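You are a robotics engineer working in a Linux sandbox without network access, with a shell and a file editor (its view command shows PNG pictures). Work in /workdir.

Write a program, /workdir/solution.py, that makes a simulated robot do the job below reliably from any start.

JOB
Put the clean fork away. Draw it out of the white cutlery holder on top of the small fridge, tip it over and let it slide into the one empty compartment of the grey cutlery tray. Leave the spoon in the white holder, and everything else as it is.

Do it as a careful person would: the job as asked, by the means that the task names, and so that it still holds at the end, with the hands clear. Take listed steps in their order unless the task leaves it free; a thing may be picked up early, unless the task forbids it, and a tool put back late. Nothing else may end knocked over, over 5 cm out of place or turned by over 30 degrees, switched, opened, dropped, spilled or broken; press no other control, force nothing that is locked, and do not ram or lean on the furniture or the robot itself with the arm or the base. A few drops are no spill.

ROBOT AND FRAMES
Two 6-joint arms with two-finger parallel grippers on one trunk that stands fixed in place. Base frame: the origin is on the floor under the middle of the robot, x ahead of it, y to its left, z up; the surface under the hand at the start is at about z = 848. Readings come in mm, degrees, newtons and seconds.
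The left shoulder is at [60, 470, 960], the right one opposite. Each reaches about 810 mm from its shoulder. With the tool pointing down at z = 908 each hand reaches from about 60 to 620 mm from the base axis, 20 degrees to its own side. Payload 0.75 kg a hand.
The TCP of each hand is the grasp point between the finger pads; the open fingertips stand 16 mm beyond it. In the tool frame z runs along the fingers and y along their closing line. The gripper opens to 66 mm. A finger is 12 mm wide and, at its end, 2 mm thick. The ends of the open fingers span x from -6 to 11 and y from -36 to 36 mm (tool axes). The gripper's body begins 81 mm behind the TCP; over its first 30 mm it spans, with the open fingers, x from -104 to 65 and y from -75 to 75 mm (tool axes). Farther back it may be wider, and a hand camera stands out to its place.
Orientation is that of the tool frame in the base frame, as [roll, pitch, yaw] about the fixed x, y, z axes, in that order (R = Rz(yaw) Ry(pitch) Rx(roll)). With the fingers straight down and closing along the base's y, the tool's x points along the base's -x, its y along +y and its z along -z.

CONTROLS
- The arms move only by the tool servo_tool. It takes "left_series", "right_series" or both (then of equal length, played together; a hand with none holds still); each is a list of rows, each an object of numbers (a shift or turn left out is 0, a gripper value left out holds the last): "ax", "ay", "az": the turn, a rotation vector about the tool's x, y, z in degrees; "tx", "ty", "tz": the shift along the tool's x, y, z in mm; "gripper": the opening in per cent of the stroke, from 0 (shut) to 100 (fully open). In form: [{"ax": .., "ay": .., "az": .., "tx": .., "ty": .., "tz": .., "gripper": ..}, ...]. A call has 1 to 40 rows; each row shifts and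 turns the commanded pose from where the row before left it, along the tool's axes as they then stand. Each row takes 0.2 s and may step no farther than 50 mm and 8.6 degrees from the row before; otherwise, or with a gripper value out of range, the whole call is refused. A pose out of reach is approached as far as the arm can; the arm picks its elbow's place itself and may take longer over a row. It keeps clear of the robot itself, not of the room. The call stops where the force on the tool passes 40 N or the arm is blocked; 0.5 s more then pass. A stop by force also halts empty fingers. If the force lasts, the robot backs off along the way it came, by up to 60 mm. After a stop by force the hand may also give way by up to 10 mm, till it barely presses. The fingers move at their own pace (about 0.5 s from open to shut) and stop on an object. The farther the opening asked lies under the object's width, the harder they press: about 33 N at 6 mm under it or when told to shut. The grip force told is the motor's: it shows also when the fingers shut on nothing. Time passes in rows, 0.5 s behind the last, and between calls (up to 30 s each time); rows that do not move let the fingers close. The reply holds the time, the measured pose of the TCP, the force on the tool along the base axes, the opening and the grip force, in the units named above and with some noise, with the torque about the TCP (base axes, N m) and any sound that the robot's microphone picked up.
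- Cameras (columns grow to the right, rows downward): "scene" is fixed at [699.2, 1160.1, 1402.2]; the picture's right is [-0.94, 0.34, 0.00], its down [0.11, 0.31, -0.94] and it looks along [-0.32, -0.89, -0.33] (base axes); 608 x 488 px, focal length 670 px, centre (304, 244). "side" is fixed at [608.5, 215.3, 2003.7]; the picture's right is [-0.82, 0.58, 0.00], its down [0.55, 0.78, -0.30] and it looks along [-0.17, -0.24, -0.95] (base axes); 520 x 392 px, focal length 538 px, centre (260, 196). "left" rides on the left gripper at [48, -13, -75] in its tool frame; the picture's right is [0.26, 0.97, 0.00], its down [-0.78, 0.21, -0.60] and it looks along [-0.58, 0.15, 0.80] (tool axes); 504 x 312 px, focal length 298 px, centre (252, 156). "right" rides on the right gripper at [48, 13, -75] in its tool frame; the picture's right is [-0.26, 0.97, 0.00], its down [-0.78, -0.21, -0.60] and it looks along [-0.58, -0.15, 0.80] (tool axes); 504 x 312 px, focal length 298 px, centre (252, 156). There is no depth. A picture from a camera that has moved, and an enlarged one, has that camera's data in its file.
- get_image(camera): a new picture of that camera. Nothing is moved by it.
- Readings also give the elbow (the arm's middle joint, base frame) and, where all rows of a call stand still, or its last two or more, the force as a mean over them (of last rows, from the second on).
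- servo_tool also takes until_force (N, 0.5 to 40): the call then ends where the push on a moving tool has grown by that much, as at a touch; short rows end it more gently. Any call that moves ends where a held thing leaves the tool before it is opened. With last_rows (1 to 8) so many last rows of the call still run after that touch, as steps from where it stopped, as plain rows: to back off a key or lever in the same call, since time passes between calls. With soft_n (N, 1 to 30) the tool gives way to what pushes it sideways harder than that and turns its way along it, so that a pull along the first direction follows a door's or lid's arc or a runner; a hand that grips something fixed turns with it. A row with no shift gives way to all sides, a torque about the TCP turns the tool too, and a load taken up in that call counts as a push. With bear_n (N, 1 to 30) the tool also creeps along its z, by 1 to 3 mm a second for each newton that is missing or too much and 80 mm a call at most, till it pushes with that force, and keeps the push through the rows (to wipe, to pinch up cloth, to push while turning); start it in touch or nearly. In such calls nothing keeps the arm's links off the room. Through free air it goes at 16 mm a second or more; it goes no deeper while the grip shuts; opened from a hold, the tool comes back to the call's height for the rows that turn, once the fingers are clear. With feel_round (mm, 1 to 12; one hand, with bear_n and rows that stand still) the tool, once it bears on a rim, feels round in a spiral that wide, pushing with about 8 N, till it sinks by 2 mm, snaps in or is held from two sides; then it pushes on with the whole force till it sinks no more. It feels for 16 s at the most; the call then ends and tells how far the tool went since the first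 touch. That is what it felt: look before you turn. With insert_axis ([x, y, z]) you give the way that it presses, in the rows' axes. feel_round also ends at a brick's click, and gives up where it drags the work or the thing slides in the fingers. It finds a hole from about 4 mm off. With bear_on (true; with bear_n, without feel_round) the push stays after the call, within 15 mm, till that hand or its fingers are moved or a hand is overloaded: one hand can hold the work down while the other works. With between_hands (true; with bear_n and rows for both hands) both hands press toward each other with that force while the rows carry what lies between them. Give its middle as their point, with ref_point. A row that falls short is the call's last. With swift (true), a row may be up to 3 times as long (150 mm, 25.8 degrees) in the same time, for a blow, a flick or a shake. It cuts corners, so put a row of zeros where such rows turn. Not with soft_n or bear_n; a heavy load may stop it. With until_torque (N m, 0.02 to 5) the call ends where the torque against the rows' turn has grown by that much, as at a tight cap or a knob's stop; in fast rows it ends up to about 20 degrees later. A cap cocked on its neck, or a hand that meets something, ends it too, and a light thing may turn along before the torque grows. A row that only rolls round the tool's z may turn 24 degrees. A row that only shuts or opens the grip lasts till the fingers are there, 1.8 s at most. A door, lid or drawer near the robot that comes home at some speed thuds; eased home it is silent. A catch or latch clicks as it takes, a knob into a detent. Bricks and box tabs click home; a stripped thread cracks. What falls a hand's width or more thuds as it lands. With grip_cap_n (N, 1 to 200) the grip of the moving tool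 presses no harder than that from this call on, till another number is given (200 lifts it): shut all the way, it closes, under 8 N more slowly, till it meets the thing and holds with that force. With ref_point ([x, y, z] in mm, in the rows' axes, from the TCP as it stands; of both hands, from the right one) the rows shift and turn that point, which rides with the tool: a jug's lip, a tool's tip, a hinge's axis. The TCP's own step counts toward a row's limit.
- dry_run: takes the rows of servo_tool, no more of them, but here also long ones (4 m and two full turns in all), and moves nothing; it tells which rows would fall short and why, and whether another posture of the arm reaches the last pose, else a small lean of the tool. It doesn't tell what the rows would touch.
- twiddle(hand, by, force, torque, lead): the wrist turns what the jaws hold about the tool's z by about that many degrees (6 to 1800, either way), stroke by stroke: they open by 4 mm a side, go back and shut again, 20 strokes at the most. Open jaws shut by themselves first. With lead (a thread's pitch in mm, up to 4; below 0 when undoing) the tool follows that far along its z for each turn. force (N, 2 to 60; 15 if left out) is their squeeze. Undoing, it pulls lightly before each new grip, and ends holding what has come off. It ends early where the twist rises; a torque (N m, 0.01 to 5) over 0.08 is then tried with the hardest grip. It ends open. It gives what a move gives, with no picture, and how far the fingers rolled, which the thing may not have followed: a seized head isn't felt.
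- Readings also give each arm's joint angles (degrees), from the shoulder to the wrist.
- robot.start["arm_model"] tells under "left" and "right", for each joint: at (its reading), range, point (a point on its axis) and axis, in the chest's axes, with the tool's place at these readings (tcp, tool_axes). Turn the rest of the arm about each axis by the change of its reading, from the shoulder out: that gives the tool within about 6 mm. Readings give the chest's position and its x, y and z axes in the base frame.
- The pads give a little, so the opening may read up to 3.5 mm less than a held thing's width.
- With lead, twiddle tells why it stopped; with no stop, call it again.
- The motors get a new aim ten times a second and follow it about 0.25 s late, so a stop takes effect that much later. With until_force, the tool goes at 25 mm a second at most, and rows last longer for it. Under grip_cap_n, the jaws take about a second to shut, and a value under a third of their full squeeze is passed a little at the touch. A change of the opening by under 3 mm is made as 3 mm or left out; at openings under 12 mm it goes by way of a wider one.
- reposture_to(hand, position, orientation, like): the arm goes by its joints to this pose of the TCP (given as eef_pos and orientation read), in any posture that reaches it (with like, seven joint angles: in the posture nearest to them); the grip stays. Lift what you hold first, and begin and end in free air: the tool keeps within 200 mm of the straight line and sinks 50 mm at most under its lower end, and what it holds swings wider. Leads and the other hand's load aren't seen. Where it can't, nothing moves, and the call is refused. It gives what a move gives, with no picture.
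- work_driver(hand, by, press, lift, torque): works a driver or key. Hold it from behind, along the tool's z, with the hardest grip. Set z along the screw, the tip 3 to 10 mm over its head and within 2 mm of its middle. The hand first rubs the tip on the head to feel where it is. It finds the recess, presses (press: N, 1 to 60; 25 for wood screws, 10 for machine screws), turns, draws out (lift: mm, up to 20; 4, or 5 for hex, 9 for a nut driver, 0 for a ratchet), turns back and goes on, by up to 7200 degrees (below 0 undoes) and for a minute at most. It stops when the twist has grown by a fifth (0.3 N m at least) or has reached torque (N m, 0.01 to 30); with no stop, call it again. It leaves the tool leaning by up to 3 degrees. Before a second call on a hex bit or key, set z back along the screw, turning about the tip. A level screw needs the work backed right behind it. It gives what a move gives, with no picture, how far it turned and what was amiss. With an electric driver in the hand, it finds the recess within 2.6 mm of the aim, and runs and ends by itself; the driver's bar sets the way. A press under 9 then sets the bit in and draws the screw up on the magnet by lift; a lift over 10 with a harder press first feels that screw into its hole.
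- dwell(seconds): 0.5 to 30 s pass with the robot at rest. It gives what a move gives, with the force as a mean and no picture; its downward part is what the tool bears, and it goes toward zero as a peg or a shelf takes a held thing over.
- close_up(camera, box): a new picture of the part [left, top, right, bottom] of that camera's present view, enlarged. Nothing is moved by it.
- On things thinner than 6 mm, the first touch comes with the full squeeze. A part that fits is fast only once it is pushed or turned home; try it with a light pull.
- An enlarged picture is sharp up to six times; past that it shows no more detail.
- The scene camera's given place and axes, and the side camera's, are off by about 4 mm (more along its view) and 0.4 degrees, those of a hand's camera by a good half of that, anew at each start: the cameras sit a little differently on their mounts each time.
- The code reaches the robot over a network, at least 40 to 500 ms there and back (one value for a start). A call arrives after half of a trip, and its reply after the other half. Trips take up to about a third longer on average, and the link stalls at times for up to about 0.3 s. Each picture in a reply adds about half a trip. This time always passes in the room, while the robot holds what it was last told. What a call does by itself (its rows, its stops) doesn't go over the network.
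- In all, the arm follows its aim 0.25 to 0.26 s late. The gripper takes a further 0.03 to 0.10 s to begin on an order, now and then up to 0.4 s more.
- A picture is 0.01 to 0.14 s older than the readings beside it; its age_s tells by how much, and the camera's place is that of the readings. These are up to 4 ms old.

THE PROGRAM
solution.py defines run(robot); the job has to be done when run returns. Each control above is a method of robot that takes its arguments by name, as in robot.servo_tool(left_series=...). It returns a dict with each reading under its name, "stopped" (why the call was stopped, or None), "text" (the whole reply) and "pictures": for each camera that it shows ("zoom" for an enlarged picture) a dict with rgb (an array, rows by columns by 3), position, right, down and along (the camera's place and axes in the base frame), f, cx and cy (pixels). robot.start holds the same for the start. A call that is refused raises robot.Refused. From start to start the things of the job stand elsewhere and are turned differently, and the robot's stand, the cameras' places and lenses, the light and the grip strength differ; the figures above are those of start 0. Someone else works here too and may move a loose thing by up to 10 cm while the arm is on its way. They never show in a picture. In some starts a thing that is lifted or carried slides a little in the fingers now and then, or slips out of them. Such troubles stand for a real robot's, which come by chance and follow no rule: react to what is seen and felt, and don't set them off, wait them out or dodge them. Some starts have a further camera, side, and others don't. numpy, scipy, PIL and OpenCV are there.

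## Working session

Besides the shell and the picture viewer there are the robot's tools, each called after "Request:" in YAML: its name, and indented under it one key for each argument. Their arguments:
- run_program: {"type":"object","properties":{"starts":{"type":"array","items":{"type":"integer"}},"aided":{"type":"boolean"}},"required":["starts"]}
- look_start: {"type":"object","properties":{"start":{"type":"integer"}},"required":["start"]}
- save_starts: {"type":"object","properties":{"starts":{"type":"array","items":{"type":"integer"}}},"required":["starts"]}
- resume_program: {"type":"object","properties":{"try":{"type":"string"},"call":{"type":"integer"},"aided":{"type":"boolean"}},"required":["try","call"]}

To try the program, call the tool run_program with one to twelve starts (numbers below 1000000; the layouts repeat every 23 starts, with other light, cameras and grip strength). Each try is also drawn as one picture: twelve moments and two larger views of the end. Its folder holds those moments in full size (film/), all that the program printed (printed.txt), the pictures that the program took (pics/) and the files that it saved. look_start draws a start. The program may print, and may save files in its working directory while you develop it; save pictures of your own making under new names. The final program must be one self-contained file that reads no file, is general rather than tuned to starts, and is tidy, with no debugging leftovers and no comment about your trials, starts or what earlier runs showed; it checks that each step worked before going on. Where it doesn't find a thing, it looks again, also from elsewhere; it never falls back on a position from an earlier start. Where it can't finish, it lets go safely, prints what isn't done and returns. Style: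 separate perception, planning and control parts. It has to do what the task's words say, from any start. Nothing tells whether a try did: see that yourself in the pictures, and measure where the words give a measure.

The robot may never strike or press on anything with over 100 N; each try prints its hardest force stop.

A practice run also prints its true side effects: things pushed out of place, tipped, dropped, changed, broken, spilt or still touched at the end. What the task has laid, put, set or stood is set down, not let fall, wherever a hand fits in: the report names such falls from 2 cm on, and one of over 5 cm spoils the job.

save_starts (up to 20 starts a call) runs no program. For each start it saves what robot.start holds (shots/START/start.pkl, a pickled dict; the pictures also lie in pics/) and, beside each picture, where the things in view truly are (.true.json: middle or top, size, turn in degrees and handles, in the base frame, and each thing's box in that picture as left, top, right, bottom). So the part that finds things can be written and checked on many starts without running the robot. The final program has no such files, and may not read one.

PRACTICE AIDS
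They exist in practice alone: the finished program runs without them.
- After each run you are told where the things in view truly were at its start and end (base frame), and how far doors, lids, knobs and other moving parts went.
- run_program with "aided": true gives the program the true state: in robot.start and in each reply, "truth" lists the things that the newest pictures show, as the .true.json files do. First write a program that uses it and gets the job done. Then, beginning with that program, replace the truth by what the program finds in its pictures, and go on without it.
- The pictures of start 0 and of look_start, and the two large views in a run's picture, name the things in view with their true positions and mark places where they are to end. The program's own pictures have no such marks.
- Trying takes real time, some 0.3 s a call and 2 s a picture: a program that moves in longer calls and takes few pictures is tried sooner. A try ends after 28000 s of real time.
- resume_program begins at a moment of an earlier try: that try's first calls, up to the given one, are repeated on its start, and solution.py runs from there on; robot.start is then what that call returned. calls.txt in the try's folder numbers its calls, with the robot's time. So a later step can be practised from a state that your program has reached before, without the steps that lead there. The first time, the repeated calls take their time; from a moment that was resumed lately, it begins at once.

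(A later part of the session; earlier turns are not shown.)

```bash
cd /workdir; cat > summ.py <<'E'
import pickle,json,glob,numpy as np
for i in range(40):
    s=pickle.load(open(f'shots/{i}/start.pkl','rb'))
    th={}
    for f in glob.glob(f'shots/{i}/pics/*.true.json'):
        for t in json.load(open(f))['things']:
            k=t['name']+('_goal' if 'top' in t else '')
            th.setdefault(k,{})[tuple(t.get('centre',t.get('top')))]=t
    print(i,list(s['pictures']),'scene',s['pictures']['scene']['position'], 'L',s['left_eef_pos'],'R',s['right_eef_pos'])
    for k in ['fork','tablespoon','cutlery holder','cutlery tray','cutlery tray_goal']:
        for c,t in th.get(k,{}).items():
            print('    ',k,c,t['size'],t['yaw'],t.get('tilt'),t.get('foot_top_z'))
    print('    ',{k:len(v) for k,v in th.items()})
E
python3 summ.py
```

```text
0 ['scene', 'right', 'left', 'side'] scene [ 699.2 1160.1 1402.2] L [324.5, 722.2, 1085.2] R [316.2, -159.4, 1076.7]
     fork (530.0, 136.0, 947.0) [172.0, 25.0, 13.0] 160.0 66 [865.0, 1029.0]
     tablespoon (528.0, 95.0, 951.0) [182.0, 40.0, 13.0] -175.0 64 [865.0, 1037.0]
     cutlery holder (536.0, 110.0, 917.0) [95.0, 64.0, 134.0] 90.0 0 [850.0, 984.0]
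     cutlery tray (536.0, -170.0, 870.0) [400.0, 360.0, 40.0] 90.0 0 [850.0, 890.0]
     cutlery tray_goal (569.0, -122.0, 854.0) [85.0, 266.0] 90.0 None None
     {'fork': 1, 'cutlery tray_goal': 1, 'tablespoon': 1, 'bottle opener': 1, 'spoon': 3, 'cutlery tray': 1, 'teaspoon': 3, 'cutlery holder': 1}
1 ['scene', 'right', 'left', 'side'] scene [   7.3 1095.4 1296.7] L [324.2, 722.3, 1101.5] R [264.3, -118.9, 1076.8]
     fork (522.0, 136.0, 947.0) [172.0, 25.0, 13.0] 160.0 66 [865.0, 1029.0]
     tablespoon (520.0, 95.0, 951.0) [182.0, 40.0, 13.0] -175.0 64 [865.0, 1037.0]
     cutlery holder (528.0, 110.0, 917.0) [95.0, 64.0, 134.0] 90.0 0 [850.0, 984.0]
     cutlery tray (528.0, -170.0, 870.0) [400.0, 360.0, 40.0] 90.0 0 [850.0, 890.0]
     cutlery tray_goal (561.0, -122.0, 854.0) [85.0, 266.0] 90.0 None None
     {'fork': 1, 'cutlery tray_goal': 1, 'tablespoon': 1, 'bottle opener': 1, 'teaspoon': 3, 'spoon': 3, 'cutlery tray': 1, 'cutlery holder': 1}
2 ['scene', 'right', 'left', 'side'] scene [ -21.8 1010.7 1376.1] L [346.4, 695.8, 1064.1] R [353.8, -223.4, 1076.1]
     fork (509.0, 86.0, 947.0) [172.0, 25.0, 13.0] 160.0 66 [865.0, 1029.0]
     tablespoon (507.0, 45.0, 951.0) [182.0, 40.0, 13.0] -175.0 64 [865.0, 1037.0]
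     cutlery holder (515.0, 60.0, 917.0) [95.0, 64.0, 134.0] 90.0 0 [850.0, 984.0]
     cutlery tray (515.0, -220.0, 870.0) [400.0, 360.0, 40.0] 90.0 0 [850.0, 890.0]
     cutlery tray_goal (548.0, -172.0, 854.0) [85.0, 266.0] 90.0 None None
     {'fork': 1, 'cutlery tray_goal': 1, 'tablespoon': 1, 'bottle opener': 1, 'spoon': 3, 'cutlery tray': 1, 'teaspoon': 3, 'cutlery holder': 1}
3 ['scene', 'right', 'left', 'side'] scene [ 571.4 -979.5 1409.1] L [311.6, 735.3, 1104.4] R [268.3, -110.5, 1076.3]
     fork (606.0, 174.0, 941.0) [172.0, 25.0, 13.0] 152.0 64 [860.0, 1021.0]
     tablespoon (602.0, 137.0, 948.0) [182.0, 40.0, 13.0] 172.0 63 [864.0, 1033.0]
     cutlery tray (610.0, -138.0, 870.0) [400.0, 360.0, 40.0] 90.0 0 [850.0, 890.0]
     cutlery tray_goal (643.0, -90.0, 854.0) [85.0, 266.0] 90.0 None None
     {'fork': 1, 'cutlery tray_goal': 1, 'tablespoon': 1, 'bottle opener': 1, 'teaspoon': 1, 'spoon': 3, 'cutlery tray': 1}
4 ['scene', 'right', 'left', 'side'] scene [ 493.2 1476.5 1559.8] L [345.1, 697.2, 1062.4] R [265.1, -117.2, 1076.4]
     fork (532.0, 86.0, 947.0) [172.0, 25.0, 13.0] 160.0 66 [865.0, 1029.0]
     tablespoon (530.0, 45.0, 951.0) [182.0, 40.0, 13.0] -175.0 64 [865.0, 1037.0]
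     cutlery holder (538.0, 60.0, 917.0) [95.0, 64.0, 134.0] 90.0 0 [850.0, 984.0]
     cutlery tray (538.0, -220.0, 870.0) [400.0, 360.0, 40.0] 90.0 0 [850.0, 890.0]
     cutlery tray_goal (571.0, -172.0, 854.0) [85.0, 266.0] 90.0 None None
     {'fork': 1, 'cutlery tray_goal': 1, 'tablespoon': 1, 'teaspoon': 3, 'bottle opener': 1, 'cutlery tray': 1, 'spoon': 3, 'cutlery holder': 1}
5 ['scene', 'right', 'left', 'side'] scene [ 527.7  713.4 1317.4] L [269.0, 108.6, 1101.8] R [264.0, -120.1, 1075.9]
     fork (639.0, 86.0, 947.0) [172.0, 25.0, 13.0] 160.0 66 [865.0, 1029.0]
     tablespoon (637.0, 45.0, 951.0) [182.0, 40.0, 13.0] -175.0 64 [865.0, 1037.0]
     cutlery holder (645.0, 60.0, 917.0) [95.0, 64.0, 134.0] 90.0 0 [850.0, 984.0]
     cutlery tray (645.0, -220.0, 870.0) [400.0, 360.0, 40.0] 90.0 0 [850.0, 890.0]
     cutlery tray_goal (678.0, -172.0, 854.0) [85.0, 266.0] 90.0 None None
     {'fork': 1, 'cutlery tray_goal': 1, 'tablespoon': 1, 'bottle opener': 1, 'teaspoon': 1, 'cutlery holder': 1, 'spoon': 1, 'cutlery tray': 1}
6 ['scene', 'right', 'left', 'side'] scene [-296.  1257.7 1443.5] L [346.2, 696.0, 1060.7] R [269.0, -108.5, 1076.6]
     fork (512.0, 86.0, 947.0) [172.0, 25.0, 13.0] 160.0 66 [865.0, 1029.0]
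     tablespoon (510.0, 45.0, 951.0) [182.0, 40.0, 13.0] -175.0 64 [865.0, 1037.0]
     cutlery holder (518.0, 60.0, 917.0) [95.0, 64.0, 134.0] 90.0 0 [850.0, 984.0]
     cutlery tray (518.0, -220.0, 870.0) [400.0, 360.0, 40.0] 90.0 0 [850.0, 890.0]
     cutlery tray_goal (551.0, -172.0, 854.0) [85.0, 266.0] 90.0 None None
     {'fork': 1, 'cutlery tray_goal': 1, 'tablespoon': 1, 'teaspoon': 3, 'bottle opener': 1, 'cutlery tray': 1, 'cutlery holder': 1, 'spoon': 3}
7 ['scene', 'right', 'left', 'side'] scene [ 818.1  756.5 1240.9] L [303.0, 183.6, 1076.4] R [270.0, -105.9, 1076.2]
     fork (606.0, 174.0, 941.0) [172.0, 25.0, 13.0] 153.0 64 [860.0, 1021.0]
     tablespoon (603.0, 136.0, 948.0) [182.0, 40.0, 13.0] 173.0 63 [864.0, 1033.0]
     cutlery holder (610.0, 146.0, 914.0) [95.0, 64.0, 134.0] 90.0 5 [843.0, 985.0]
     cutlery tray (610.0, -139.0, 870.0) [400.0, 360.0, 40.0] 90.0 0 [850.0, 890.0]
     cutlery tray_goal (643.0, -91.0, 854.0) [85.0, 266.0] 90.0 None None
     {'fork': 1, 'cutlery tray_goal': 1, 'tablespoon': 1, 'bottle opener': 1, 'cutlery holder': 1, 'teaspoon': 1, 'spoon': 3, 'cutlery tray': 1}
8 ['scene', 'right', 'left', 'side'] scene [-326.9 1212.8 1462.6] L [323.8, 721.3, 1062.6] R [273.3, -96.7, 1076.6]
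     fork (639.0, 136.0, 947.0) [172.0, 25.0, 13.0] 160.0 66 [865.0, 1029.0]
     tablespoon (637.0, 95.0, 951.0) [182.0, 40.0, 13.0] -175.0 64 [865.0, 1037.0]
     cutlery tray (645.0, -170.0, 870.0) [400.0, 360.0, 40.0] 90.0 0 [850.0, 890.0]
     cutlery tray_goal (678.0, -122.0, 854.0) [85.0, 266.0] 90.0 None None
     {'fork': 1, 'cutlery tray_goal': 1, 'tablespoon': 1, 'bottle opener': 1, 'teaspoon': 1, 'spoon': 1, 'cutlery tray': 1}
9 ['scene', 'right', 'left', 'side'] scene [-373.9 1193.1 1402.4] L [344.5, 698.3, 1064.2] R [269.2, -107.0, 1076.1]
     fork (574.0, 86.0, 947.0) [172.0, 25.0, 13.0] 160.0 66 [865.0, 1029.0]
     tablespoon (572.0, 45.0, 951.0) [182.0, 40.0, 13.0] -175.0 64 [865.0, 1037.0]
     cutlery holder (580.0, 60.0, 917.0) [95.0, 64.0, 134.0] 90.0 0 [850.0, 984.0]
     cutlery tray (580.0, -220.0, 870.0) [400.0, 360.0, 40.0] 90.0 0 [850.0, 890.0]
     cutlery tray_goal (613.0, -172.0, 854.0) [85.0, 266.0] 90.0 None None
     {'fork': 1, 'cutlery tray_goal': 1, 'tablespoon': 1, 'teaspoon': 3, 'bottle opener': 1, 'cutlery holder': 1, 'cutlery tray': 1, 'spoon': 3}
10 ['scene', 'right', 'left', 'side'] scene [ 725.4  669.2 1213.2] L [275.9, 88.0, 1075.6] R [302.0, -185.8, 1105.6]
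     fork (604.0, 43.0, 947.0) [172.0, 25.0, 13.0] 160.0 66 [865.0, 1029.0]
     tablespoon (602.0, 2.0, 951.0) [182.0, 40.0, 13.0] -175.0 64 [865.0, 1037.0]
     cutlery holder (610.0, 17.0, 917.0) [95.0, 64.0, 134.0] 90.0 0 [850.0, 984.0]
     cutlery tray (610.0, -263.0, 870.0) [400.0, 360.0, 40.0] 90.0 0 [850.0, 890.0]
     cutlery tray_goal (643.0, -215.0, 854.0) [85.0, 266.0] 90.0 None None
     {'fork': 1, 'cutlery tray_goal': 1, 'tablespoon': 1, 'bottle opener': 1, 'teaspoon': 2, 'cutlery holder': 1, 'spoon': 3, 'cutlery tray': 1}
11 ['scene', 'right', 'left', 'side'] scene [ 683.5  688.2 1163.5] L [278.9, 80.7, 1075.7] R [305.9, -177.9, 1076.8]
     fork (601.0, 36.0, 947.0) [172.0, 25.0, 13.0] 160.0 66 [865.0, 1029.0]
     tablespoon (599.0, -5.0, 951.0) [182.0, 40.0, 13.0] -175.0 64 [865.0, 1037.0]
     cutlery holder (607.0, 10.0, 917.0) [95.0, 64.0, 134.0] 90.0 0 [850.0, 984.0]
     cutlery tray (607.0, -270.0, 870.0) [400.0, 360.0, 40.0] 90.0 0 [850.0, 890.0]
     cutlery tray_goal (640.0, -222.0, 854.0) [85.0, 266.0] 90.0 None None
     {'fork': 1, 'cutlery tray_goal': 1, 'tablespoon': 1, 'bottle opener': 1, 'teaspoon': 3, 'cutlery holder': 1, 'spoon': 3, 'cutlery tray': 1}
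12 ['scene', 'right', 'left', 'side'] scene [ 722.4 1164.7 1313.4] L [344.7, 697.8, 1065.1] R [306.1, -178.9, 1128.7]
     fork (561.0, 86.0, 947.0) [172.0, 25.0, 13.0] 160.0 66 [865.0, 1029.0]
     tablespoon (559.0, 45.0, 951.0) [182.0, 40.0, 13.0] -175.0 64 [865.0, 1037.0]
     cutlery holder (567.0, 60.0, 917.0) [95.0, 64.0, 134.0] 90.0 0 [850.0, 984.0]
     cutlery tray (567.0, -220.0, 870.0) [400.0, 360.0, 40.0] 90.0 0 [850.0, 890.0]
     cutlery tray_goal (600.0, -172.0, 854.0) [85.0, 266.0] 90.0 None None
     {'fork': 1, 'cutlery tray_goal': 1, 'tablespoon': 1, 'bottle opener': 1, 'teaspoon': 3, 'spoon': 3, 'cutlery tray': 1, 'cutlery holder': 1}
13 ['scene', 'right', 'left', 'side'] scene [  33.9 1068.2 1223.7] L [343.7, 700.1, 1060.7] R [316.5, -159.5, 1076.8]
     fork (607.0, 86.0, 947.0) [172.0, 25.0, 13.0] 160.0 66 [865.0, 1029.0]
     tablespoon (605.0, 45.0, 951.0) [182.0, 40.0, 13.0] -175.0 64 [865.0, 1037.0]
     cutlery holder (613.0, 60.0, 917.0) [95.0, 64.0, 134.0] 90.0 0 [850.0, 984.0]
     cutlery tray (613.0, -220.0, 870.0) [400.0, 360.0, 40.0] 90.0 0 [850.0, 890.0]
     cutlery tray_goal (646.0, -172.0, 854.0) [85.0, 266.0] 90.0 None None
     {'fork': 1, 'cutlery tray_goal': 1, 'tablespoon': 1, 'bottle opener': 1, 'teaspoon': 3, 'spoon': 3, 'cutlery tray': 1, 'cutlery holder': 1}
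14 ['scene', 'right', 'left', 'side'] scene [ 542.5 1233.5 1342.5] L [325.0, 721.6, 1099.9] R [261.4, -125.5, 1076.9]
     fork (644.0, 136.0, 947.0) [172.0, 25.0, 13.0] 160.0 66 [865.0, 1029.0]
     tablespoon (642.0, 95.0, 951.0) [182.0, 40.0, 13.0] -175.0 64 [865.0, 1037.0]
     cutlery tray (650.0, -170.0, 870.0) [400.0, 360.0, 40.0] 90.0 0 [850.0, 890.0]
     cutlery tray_goal (683.0, -122.0, 854.0) [85.0, 266.0] 90.0 None None
     {'fork': 1, 'cutlery tray_goal': 1, 'tablespoon': 1, 'bottle opener': 1, 'teaspoon': 1, 'spoon': 1, 'cutlery tray': 1}
15 ['scene', 'right', 'left', 'side'] scene [ 630.1 1187.8 1372.9] L [324.1, 722.0, 1063.5] R [268.3, -108.9, 1111.5]
     fork (535.0, 136.0, 947.0) [172.0, 25.0, 13.0] 160.0 66 [865.0, 1029.0]
     tablespoon (533.0, 95.0, 951.0) [182.0, 40.0, 13.0] -175.0 64 [865.0, 1037.0]
     cutlery holder (541.0, 110.0, 917.0) [95.0, 64.0, 134.0] 90.0 0 [850.0, 984.0]
     cutlery tray (541.0, -170.0, 870.0) [400.0, 360.0, 40.0] 90.0 0 [850.0, 890.0]
     cutlery tray_goal (574.0, -122.0, 854.0) [85.0, 266.0] 90.0 None None
     {'fork': 1, 'cutlery tray_goal': 1, 'tablespoon': 1, 'bottle opener': 1, 'teaspoon': 3, 'spoon': 3, 'cutlery tray': 1, 'cutlery holder': 1}
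16 ['scene', 'right', 'left', 'side'] scene [ -37.2 -648.5 1151.8] L [272.7, 97.8, 1119.0] R [308.5, -174.1, 1103.9]
     fork (603.0, 36.0, 947.0) [172.0, 25.0, 13.0] 160.0 66 [865.0, 1029.0]
     tablespoon (601.0, -5.0, 951.0) [182.0, 40.0, 13.0] -175.0 64 [865.0, 1037.0]
     cutlery holder (609.0, 10.0, 917.0) [95.0, 64.0, 134.0] 90.0 0 [850.0, 984.0]
     cutlery tray (609.0, -270.0, 870.0) [400.0, 360.0, 40.0] 90.0 0 [850.0, 890.0]
     cutlery tray_goal (642.0, -222.0, 854.0) [85.0, 266.0] 90.0 None None
     {'fork': 1, 'cutlery tray_goal': 1, 'tablespoon': 1, 'bottle opener': 1, 'teaspoon': 3, 'spoon': 3, 'cutlery tray': 1, 'cutlery holder': 1}
17 ['scene', 'right', 'left', 'side'] scene [  78.3 1112.2 1293.8] L [323.8, 721.4, 1066.5] R [314.3, -161.7, 1076.7]
     fork (562.0, 136.0, 947.0) [172.0, 25.0, 13.0] 160.0 66 [865.0, 1029.0]
     tablespoon (560.0, 95.0, 951.0) [182.0, 40.0, 13.0] -175.0 64 [865.0, 1037.0]
     cutlery holder (568.0, 110.0, 917.0) [95.0, 64.0, 134.0] 90.0 0 [850.0, 984.0]
     cutlery tray (568.0, -170.0, 870.0) [400.0, 360.0, 40.0] 90.0 0 [850.0, 890.0]
     cutlery tray_goal (601.0, -122.0, 854.0) [85.0, 266.0] 90.0 None None
     {'fork': 1, 'cutlery tray_goal': 1, 'tablespoon': 1, 'bottle opener': 1, 'spoon': 3, 'cutlery tray': 1, 'teaspoon': 3, 'cutlery holder': 1}
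18 ['scene', 'right', 'left', 'side'] scene [ 664.3  692.1 1350.7] L [314.6, 163.4, 1124.4] R [316.9, -157.5, 1076.2]
     fork (547.0, 136.0, 947.0) [172.0, 25.0, 13.0] 160.0 66 [865.0, 1029.0]
     tablespoon (545.0, 95.0, 951.0) [182.0, 40.0, 13.0] -175.0 64 [865.0, 1037.0]
     cutlery holder (553.0, 110.0, 917.0) [95.0, 64.0, 134.0] 90.0 0 [850.0, 984.0]
     cutlery tray (553.0, -170.0, 870.0) [400.0, 360.0, 40.0] 90.0 0 [850.0, 890.0]
     cutlery tray_goal (586.0, -122.0, 854.0) [85.0, 266.0] 90.0 None None
     {'fork': 1, 'cutlery tray_goal': 1, 'tablespoon': 1, 'bottle opener': 1, 'spoon': 3, 'cutlery tray': 1, 'teaspoon': 3, 'cutlery holder': 1}
19 ['scene', 'right', 'left', 'side'] scene [ 124.6  657.1 1261.2] L [311.0, 170.2, 1076.1] R [269.5, -107.2, 1076.0]
     fork (535.0, 136.0, 947.0) [172.0, 25.0, 13.0] 160.0 66 [865.0, 1029.0]
     tablespoon (533.0, 95.0, 951.0) [182.0, 40.0, 13.0] -175.0 64 [865.0, 1037.0]
     cutlery holder (541.0, 110.0, 917.0) [95.0, 64.0, 134.0] 90.0 0 [850.0, 984.0]
     cutlery tray (541.0, -170.0, 870.0) [400.0, 360.0, 40.0] 90.0 0 [850.0, 890.0]
     cutlery tray_goal (574.0, -122.0, 854.0) [85.0, 266.0] 90.0 None None
     {'fork': 1, 'cutlery tray_goal': 1, 'tablespoon': 1, 'cutlery holder': 1, 'bottle opener': 1, 'teaspoon': 3, 'spoon': 3, 'cutlery tray': 1}
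20 ['scene', 'right', 'left', 'side'] scene [ 749.1  657.8 1240.1] L [277.0, 87.7, 1076.3] R [300.9, -188.2, 1139.1]
     fork (603.0, 36.0, 947.0) [172.0, 25.0, 13.0] 160.0 66 [865.0, 1029.0]
     tablespoon (601.0, -5.0, 951.0) [182.0, 40.0, 13.0] -175.0 64 [865.0, 1037.0]
     cutlery holder (609.0, 10.0, 917.0) [95.0, 64.0, 134.0] 90.0 0 [850.0, 984.0]
     cutlery tray (609.0, -270.0, 870.0) [400.0, 360.0, 40.0] 90.0 0 [850.0, 890.0]
     cutlery tray_goal (642.0, -222.0, 854.0) [85.0, 266.0] 90.0 None None
     {'fork': 1, 'cutlery tray_goal': 1, 'tablespoon': 1, 'bottle opener': 1, 'cutlery holder': 1, 'teaspoon': 1, 'spoon': 1, 'cutlery tray': 1}
21 ['scene', 'right', 'left', 'side'] scene [ 532.5  769.1 1198.5] L [309.9, 171.6, 1076.8] R [277.3, -84.6, 1075.9]
     fork (562.0, 136.0, 947.0) [172.0, 25.0, 13.0] 160.0 66 [865.0, 1029.0]
     tablespoon (560.0, 95.0, 951.0) [182.0, 40.0, 13.0] -175.0 64 [865.0, 1037.0]
     cutlery holder (568.0, 110.0, 917.0) [95.0, 64.0, 134.0] 90.0 0 [850.0, 984.0]
     cutlery tray (568.0, -170.0, 870.0) [400.0, 360.0, 40.0] 90.0 0 [850.0, 890.0]
     cutlery tray_goal (601.0, -122.0, 854.0) [85.0, 266.0] 90.0 None None
     {'fork': 1, 'cutlery tray_goal': 1, 'tablespoon': 1, 'cutlery holder': 1, 'bottle opener': 1, 'teaspoon': 3, 'spoon': 3, 'cutlery tray': 1}
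22 ['scene', 'right', 'left', 'side'] scene [-147.4 -437.9 1206.7] L [323.8, 721.7, 1064.1] R [271.0, -101.9, 1104.4]
     fork (547.0, 136.0, 947.0) [172.0, 25.0, 13.0] 160.0 66 [865.0, 1029.0]
     tablespoon (545.0, 95.0, 951.0) [182.0, 40.0, 13.0] -175.0 64 [865.0, 1037.0]
     cutlery holder (553.0, 110.0, 917.0) [95.0, 64.0, 134.0] 90.0 0 [850.0, 984.0]
     cutlery tray (553.0, -170.0, 870.0) [400.0, 360.0, 40.0] 90.0 0 [850.0, 890.0]
     cutlery tray_goal (586.0, -122.0, 854.0) [85.0, 266.0] 90.0 None None
     {'fork': 1, 'cutlery tray_goal': 1, 'tablespoon': 1, 'bottle opener': 1, 'teaspoon': 3, 'spoon': 3, 'cutlery tray': 1, 'cutlery holder': 1}
23 ['scene', 'right', 'left', 'side'] scene [ 487.2 1502.5 1551.1] L [324.9, 722.2, 1091.9] R [317.2, -156.8, 1076.3]
     fork (530.0, 136.0, 947.0) [172.0, 25.0, 13.0] 160.0 66 [865.0, 1029.0]
     tablespoon (528.0, 95.0, 951.0) [182.0, 40.0, 13.0] -175.0 64 [865.0, 1037.0]
     cutlery holder (536.0, 110.0, 917.0) [95.0, 64.0, 134.0] 90.0 0 [850.0, 984.0]
     cutlery tray (536.0, -170.0, 870.0) [400.0, 360.0, 40.0] 90.0 0 [850.0, 890.0]
     cutlery tray_goal (569.0, -122.0, 854.0) [85.0, 266.0] 90.0 None None
     {'fork': 1, 'cutlery tray_goal': 1, 'tablespoon': 1, 'bottle opener': 1, 'spoon': 3, 'cutlery tray': 1, 'teaspoon': 3, 'cutlery holder': 1}
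24 ['scene', 'right', 'left', 'side'] scene [ 709.5 -593.4 1406.3] L [323.5, 722.0, 1063.2] R [267.4, -112.1, 1076.6]
     fork (522.0, 136.0, 947.0) [172.0, 25.0, 13.0] 160.0 66 [865.0, 1029.0]
     tablespoon (520.0, 95.0, 951.0) [182.0, 40.0, 13.0] -175.0 64 [865.0, 1037.0]
     cutlery holder (528.0, 110.0, 917.0) [95.0, 64.0, 134.0] 90.0 0 [850.0, 984.0]
     cutlery tray (528.0, -170.0, 870.0) [400.0, 360.0, 40.0] 90.0 0 [850.0, 890.0]
     cutlery tray_goal (561.0, -122.0, 854.0) [85.0, 266.0] 90.0 None None
     {'fork': 1, 'cutlery tray_goal': 1, 'tablespoon': 1, 'bottle opener': 1, 'teaspoon': 3, 'spoon': 3, 'cutlery tray': 1, 'cutlery holder': 1}
25 ['scene', 'right', 'left', 'side'] scene [ 114.8 -590.3 1432.3] L [346.7, 695.9, 1065.0] R [264.8, -117.8, 1076.2]
     fork (509.0, 86.0, 947.0) [172.0, 25.0, 13.0] 160.0 66 [865.0, 1029.0]
     tablespoon (507.0, 45.0, 951.0) [182.0, 40.0, 13.0] -175.0 64 [865.0, 1037.0]
     cutlery holder (515.0, 60.0, 917.0) [95.0, 64.0, 134.0] 90.0 0 [850.0, 984.0]
     cutlery tray (515.0, -220.0, 870.0) [400.0, 360.0, 40.0] 90.0 0 [850.0, 890.0]
     cutlery tray_goal (548.0, -172.0, 854.0) [85.0, 266.0] 90.0 None None
     {'fork': 1, 'cutlery tray_goal': 1, 'tablespoon': 1, 'teaspoon': 3, 'bottle opener': 1, 'cutlery tray': 1, 'spoon': 3, 'cutlery holder': 1}
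26 ['scene', 'right', 'left', 'side'] scene [ 752.5 1192.1 1375. ] L [310.5, 734.2, 1064.2] R [276.7, -85.9, 1075.8]
     fork (606.0, 175.0, 941.0) [172.0, 25.0, 13.0] 152.0 64 [860.0, 1021.0]
     tablespoon (602.0, 137.0, 948.0) [182.0, 40.0, 13.0] 172.0 63 [864.0, 1033.0]
     cutlery holder (610.0, 147.0, 914.0) [95.0, 64.0, 134.0] 90.0 5 [843.0, 985.0]
     cutlery tray (610.0, -138.0, 870.0) [400.0, 360.0, 40.0] 90.0 0 [850.0, 890.0]
     cutlery tray_goal (643.0, -90.0, 854.0) [85.0, 266.0] 90.0 None None
     {'fork': 1, 'cutlery tray_goal': 1, 'tablespoon': 1, 'bottle opener': 1, 'teaspoon': 1, 'spoon': 3, 'cutlery tray': 1, 'cutlery holder': 1}
27 ['scene', 'right', 'left', 'side'] scene [ 729.5 1132.  1396. ] L [345.5, 696.8, 1062.8] R [263.8, -119.9, 1076.3]
     fork (532.0, 86.0, 947.0) [172.0, 25.0, 13.0] 160.0 66 [865.0, 1029.0]
     tablespoon (530.0, 45.0, 951.0) [182.0, 40.0, 13.0] -175.0 64 [865.0, 1037.0]
     cutlery holder (538.0, 60.0, 917.0) [95.0, 64.0, 134.0] 90.0 0 [850.0, 984.0]
     cutlery tray (538.0, -220.0, 870.0) [400.0, 360.0, 40.0] 90.0 0 [850.0, 890.0]
     cutlery tray_goal (571.0, -172.0, 854.0) [85.0, 266.0] 90.0 None None
     {'fork': 1, 'cutlery tray_goal': 1, 'tablespoon': 1, 'bottle opener': 1, 'teaspoon': 3, 'cutlery tray': 1, 'spoon': 3, 'cutlery holder': 1}
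28 ['scene', 'right', 'left', 'side'] scene [ 699.5 1193.5 1361.8] L [342.4, 701.1, 1081.5] R [266.7, -112.9, 1075.8]
     fork (639.0, 86.0, 947.0) [172.0, 25.0, 13.0] 160.0 66 [865.0, 1029.0]
     tablespoon (637.0, 45.0, 951.0) [182.0, 40.0, 13.0] -175.0 64 [865.0, 1037.0]
     cutlery holder (645.0, 60.0, 917.0) [95.0, 64.0, 134.0] 90.0 0 [850.0, 984.0]
     cutlery tray (645.0, -220.0, 870.0) [400.0, 360.0, 40.0] 90.0 0 [850.0, 890.0]
     cutlery tray_goal (678.0, -172.0, 854.0) [85.0, 266.0] 90.0 None None
     {'fork': 1, 'cutlery tray_goal': 1, 'tablespoon': 1, 'bottle opener': 1, 'teaspoon': 1, 'spoon': 1, 'cutlery tray': 1, 'cutlery holder': 1}
29 ['scene', 'right', 'left', 'side'] scene [ 757.6 1130.8 1349.2] L [346.1, 696.0, 1060.5] R [311.0, -169.7, 1115.9]
     fork (512.0, 86.0, 947.0) [172.0, 25.0, 13.0] 160.0 66 [865.0, 1029.0]
     tablespoon (510.0, 45.0, 951.0) [182.0, 40.0, 13.0] -175.0 64 [865.0, 1037.0]
     cutlery holder (518.0, 60.0, 917.0) [95.0, 64.0, 134.0] 90.0 0 [850.0, 984.0]
     cutlery tray (518.0, -220.0, 870.0) [400.0, 360.0, 40.0] 90.0 0 [850.0, 890.0]
     cutlery tray_goal (551.0, -172.0, 854.0) [85.0, 266.0] 90.0 None None
     {'fork': 1, 'cutlery tray_goal': 1, 'tablespoon': 1, 'bottle opener': 1, 'teaspoon': 3, 'spoon': 3, 'cutlery tray': 1, 'cutlery holder': 1}
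30 ['scene', 'right', 'left', 'side'] scene [-106.8  992.1 1344.9] L [310.6, 734.8, 1063.7] R [277.8, -83.0, 1075.6]
     fork (606.0, 174.0, 941.0) [172.0, 25.0, 13.0] 153.0 64 [860.0, 1021.0]
     tablespoon (603.0, 136.0, 948.0) [182.0, 40.0, 13.0] 173.0 63 [864.0, 1033.0]
     cutlery holder (610.0, 146.0, 914.0) [95.0, 64.0, 134.0] 90.0 5 [843.0, 985.0]
     cutlery tray (610.0, -139.0, 870.0) [400.0, 360.0, 40.0] 90.0 0 [850.0, 890.0]
     cutlery tray_goal (643.0, -91.0, 854.0) [85.0, 266.0] 90.0 None None
     {'fork': 1, 'cutlery tray_goal': 1, 'tablespoon': 1, 'bottle opener': 1, 'teaspoon': 1, 'spoon': 3, 'cutlery tray': 1, 'cutlery holder': 1}
31 ['scene', 'right', 'left', 'side'] scene [-101.2 1015.2 1223.6] L [324.0, 721.1, 1062.1] R [271.6, -101.8, 1117.0]
     fork (639.0, 136.0, 947.0) [172.0, 25.0, 13.0] 160.0 66 [865.0, 1029.0]
     tablespoon (637.0, 95.0, 951.0) [182.0, 40.0, 13.0] -175.0 64 [865.0, 1037.0]
     cutlery tray_goal (678.0, -122.0, 854.0) [85.0, 266.0] 90.0 None None
     {'fork': 1, 'cutlery tray_goal': 1, 'tablespoon': 1, 'bottle opener': 1, 'teaspoon': 1}
32 ['scene', 'right', 'left', 'side'] scene [ 193.9 -620.2 1425.9] L [344.1, 698.0, 1064.0] R [268.8, -107.8, 1076.2]
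     fork (574.0, 86.0, 947.0) [172.0, 25.0, 13.0] 160.0 66 [865.0, 1029.0]
     tablespoon (572.0, 45.0, 951.0) [182.0, 40.0, 13.0] -175.0 64 [865.0, 1037.0]
     cutlery holder (580.0, 60.0, 917.0) [95.0, 64.0, 134.0] 90.0 0 [850.0, 984.0]
     cutlery tray (580.0, -220.0, 870.0) [400.0, 360.0, 40.0] 90.0 0 [850.0, 890.0]
     cutlery tray_goal (613.0, -172.0, 854.0) [85.0, 266.0] 90.0 None None
     {'fork': 1, 'cutlery tray_goal': 1, 'tablespoon': 1, 'teaspoon': 3, 'bottle opener': 1, 'cutlery holder': 1, 'cutlery tray': 1, 'spoon': 3}
33 ['scene', 'right', 'left', 'side'] scene [  20.2 -623.6 1226.3] L [359.5, 680.0, 1098.4] R [308.9, -173.9, 1076.4]
     fork (604.0, 43.0, 947.0) [172.0, 25.0, 13.0] 160.0 66 [865.0, 1029.0]
     tablespoon (602.0, 2.0, 951.0) [182.0, 40.0, 13.0] -175.0 64 [865.0, 1037.0]
     cutlery holder (610.0, 17.0, 917.0) [95.0, 64.0, 134.0] 90.0 0 [850.0, 984.0]
     cutlery tray (610.0, -263.0, 870.0) [400.0, 360.0, 40.0] 90.0 0 [850.0, 890.0]
     cutlery tray_goal (643.0, -215.0, 854.0) [85.0, 266.0] 90.0 None None
     {'fork': 1, 'cutlery tray_goal': 1, 'tablespoon': 1, 'bottle opener': 1, 'teaspoon': 3, 'spoon': 3, 'cutlery tray': 1, 'cutlery holder': 1}
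34 ['scene', 'right', 'left', 'side'] scene [ 496.5  681.4 1286.9] L [278.9, 81.2, 1075.6] R [259.8, -128.9, 1097.8]
     fork (601.0, 36.0, 947.0) [172.0, 25.0, 13.0] 160.0 66 [865.0, 1029.0]
     tablespoon (599.0, -5.0, 951.0) [182.0, 40.0, 13.0] -175.0 64 [865.0, 1037.0]
     cutlery holder (607.0, 10.0, 917.0) [95.0, 64.0, 134.0] 90.0 0 [850.0, 984.0]
     cutlery tray (607.0, -270.0, 870.0) [400.0, 360.0, 40.0] 90.0 0 [850.0, 890.0]
     cutlery tray_goal (640.0, -222.0, 854.0) [85.0, 266.0] 90.0 None None
     {'fork': 1, 'cutlery tray_goal': 1, 'tablespoon': 1, 'cutlery holder': 1, 'teaspoon': 1, 'bottle opener': 1, 'cutlery tray': 1, 'spoon': 1}
35 ['scene', 'right', 'left', 'side'] scene [ 578.7 -683.6 1392.6] L [344.6, 697.8, 1065.1] R [263.7, -121.0, 1076.3]
     fork (561.0, 86.0, 947.0) [172.0, 25.0, 13.0] 160.0 66 [865.0, 1029.0]
     tablespoon (559.0, 45.0, 951.0) [182.0, 40.0, 13.0] -175.0 64 [865.0, 1037.0]
     cutlery holder (567.0, 60.0, 917.0) [95.0, 64.0, 134.0] 90.0 0 [850.0, 984.0]
     cutlery tray (567.0, -220.0, 870.0) [400.0, 360.0, 40.0] 90.0 0 [850.0, 890.0]
     cutlery tray_goal (600.0, -172.0, 854.0) [85.0, 266.0] 90.0 None None
     {'fork': 1, 'cutlery tray_goal': 1, 'tablespoon': 1, 'bottle opener': 1, 'teaspoon': 3, 'cutlery tray': 1, 'spoon': 3, 'cutlery holder': 1}
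36 ['scene', 'right', 'left', 'side'] scene [-354.1 -750.4 1329.6] L [344.6, 700.6, 1101.7] R [264.5, -119.0, 1076.5]
     fork (607.0, 86.0, 947.0) [172.0, 25.0, 13.0] 160.0 66 [865.0, 1029.0]
     tablespoon (605.0, 45.0, 951.0) [182.0, 40.0, 13.0] -175.0 64 [865.0, 1037.0]
     cutlery holder (613.0, 60.0, 917.0) [95.0, 64.0, 134.0] 90.0 0 [850.0, 984.0]
     cutlery tray (613.0, -220.0, 870.0) [400.0, 360.0, 40.0] 90.0 0 [850.0, 890.0]
     cutlery tray_goal (646.0, -172.0, 854.0) [85.0, 266.0] 90.0 None None
     {'fork': 1, 'cutlery tray_goal': 1, 'tablespoon': 1, 'bottle opener': 1, 'teaspoon': 1, 'spoon': 1, 'cutlery tray': 1, 'cutlery holder': 1}
37 ['scene', 'right', 'left', 'side'] scene [ 237.4  692.3 1260.5] L [316.5, 159.2, 1075.5] R [314.7, -163.0, 1077.2]
     fork (644.0, 136.0, 947.0) [172.0, 25.0, 13.0] 160.0 66 [865.0, 1029.0]
     tablespoon (642.0, 95.0, 951.0) [182.0, 40.0, 13.0] -175.0 64 [865.0, 1037.0]
     cutlery holder (650.0, 110.0, 917.0) [95.0, 64.0, 134.0] 90.0 0 [850.0, 984.0]
     cutlery tray (650.0, -170.0, 870.0) [400.0, 360.0, 40.0] 90.0 0 [850.0, 890.0]
     cutlery tray_goal (683.0, -122.0, 854.0) [85.0, 266.0] 90.0 None None
     {'fork': 1, 'cutlery tray_goal': 1, 'tablespoon': 1, 'bottle opener': 1, 'cutlery holder': 1, 'teaspoon': 1, 'spoon': 3, 'cutlery tray': 1}
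38 ['scene', 'right', 'left', 'side'] scene [ -84.6 1057.4 1175.6] L [323.9, 721.8, 1063.6] R [274.8, -89.9, 1075.8]
     fork (535.0, 136.0, 947.0) [172.0, 25.0, 13.0] 160.0 66 [865.0, 1029.0]
     tablespoon (533.0, 95.0, 951.0) [182.0, 40.0, 13.0] -175.0 64 [865.0, 1037.0]
     cutlery holder (541.0, 110.0, 917.0) [95.0, 64.0, 134.0] 90.0 0 [850.0, 984.0]
     cutlery tray (541.0, -170.0, 870.0) [400.0, 360.0, 40.0] 90.0 0 [850.0, 890.0]
     cutlery tray_goal (574.0, -122.0, 854.0) [85.0, 266.0] 90.0 None None
     {'fork': 1, 'cutlery tray_goal': 1, 'tablespoon': 1, 'bottle opener': 1, 'teaspoon': 3, 'cutlery tray': 1, 'spoon': 3, 'cutlery holder': 1}
39 ['scene', 'right', 'left', 'side'] scene [ 501.6 1456.1 1544.9] L [361.1, 676.3, 1062.3] R [302.7, -184.2, 1134.2]
     fork (603.0, 36.0, 947.0) [172.0, 25.0, 13.0] 160.0 66 [865.0, 1029.0]
     tablespoon (601.0, -5.0, 951.0) [182.0, 40.0, 13.0] -175.0 64 [865.0, 1037.0]
     cutlery holder (609.0, 10.0, 917.0) [95.0, 64.0, 134.0] 90.0 0 [850.0, 984.0]
     cutlery tray (609.0, -270.0, 870.0) [400.0, 360.0, 40.0] 90.0 0 [850.0, 890.0]
     cutlery tray_goal (642.0, -222.0, 854.0) [85.0, 266.0] 90.0 None None
     {'fork': 1, 'cutlery tray_goal': 1, 'tablespoon': 1, 'bottle opener': 1, 'teaspoon': 1, 'spoon': 1, 'cutlery tray': 1, 'cutlery holder': 1}
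```

```bash
cd /workdir; mkdir -p v; cat > mont.py <<'E'
import pickle,numpy as np,cv2,sys
def mont(ims,nc,scale=1.0,labels=None):
    h=max(i.shape[0] for i in ims); w=max(i.shape[1] for i in ims)
    nr=(len(ims)+nc-1)//nc
    M=np.zeros((nr*h,nc*w,3),np.uint8)
    for k,i in enumerate(ims):
        i=np.ascontiguousarray(i).copy()
        if labels is not None: cv2.putText(i,str(labels[k]),(5,20),0,0.6,(255,255,0),2)
        M[(k//nc)*h:(k//nc)*h+i.shape[0],(k%nc)*w:(k%nc)*w+i.shape[1]]=i
    if scale!=1: M=cv2.resize(M,None,fx=scale,fy=scale,interpolation=cv2.INTER_AREA)
    return M
def save(p,M): cv2.imwrite(p,M[:,:,::-1])
if __name__=='__main__':
    for cam in ['scene','side','right','left']:
        for b in range(2):
            ids=list(range(b*12,b*12+12))
            ims=[pickle.load(open(f'shots/{i}/start.pkl','rb'))['pictures'][cam]['rgb'] for i in ids]
            save(f'v/{cam}{b}.png',mont(ims,4,0.8 if cam=='scene' else 0.9,ids))
E
python3 mont.py
```

```text
(no output)
```

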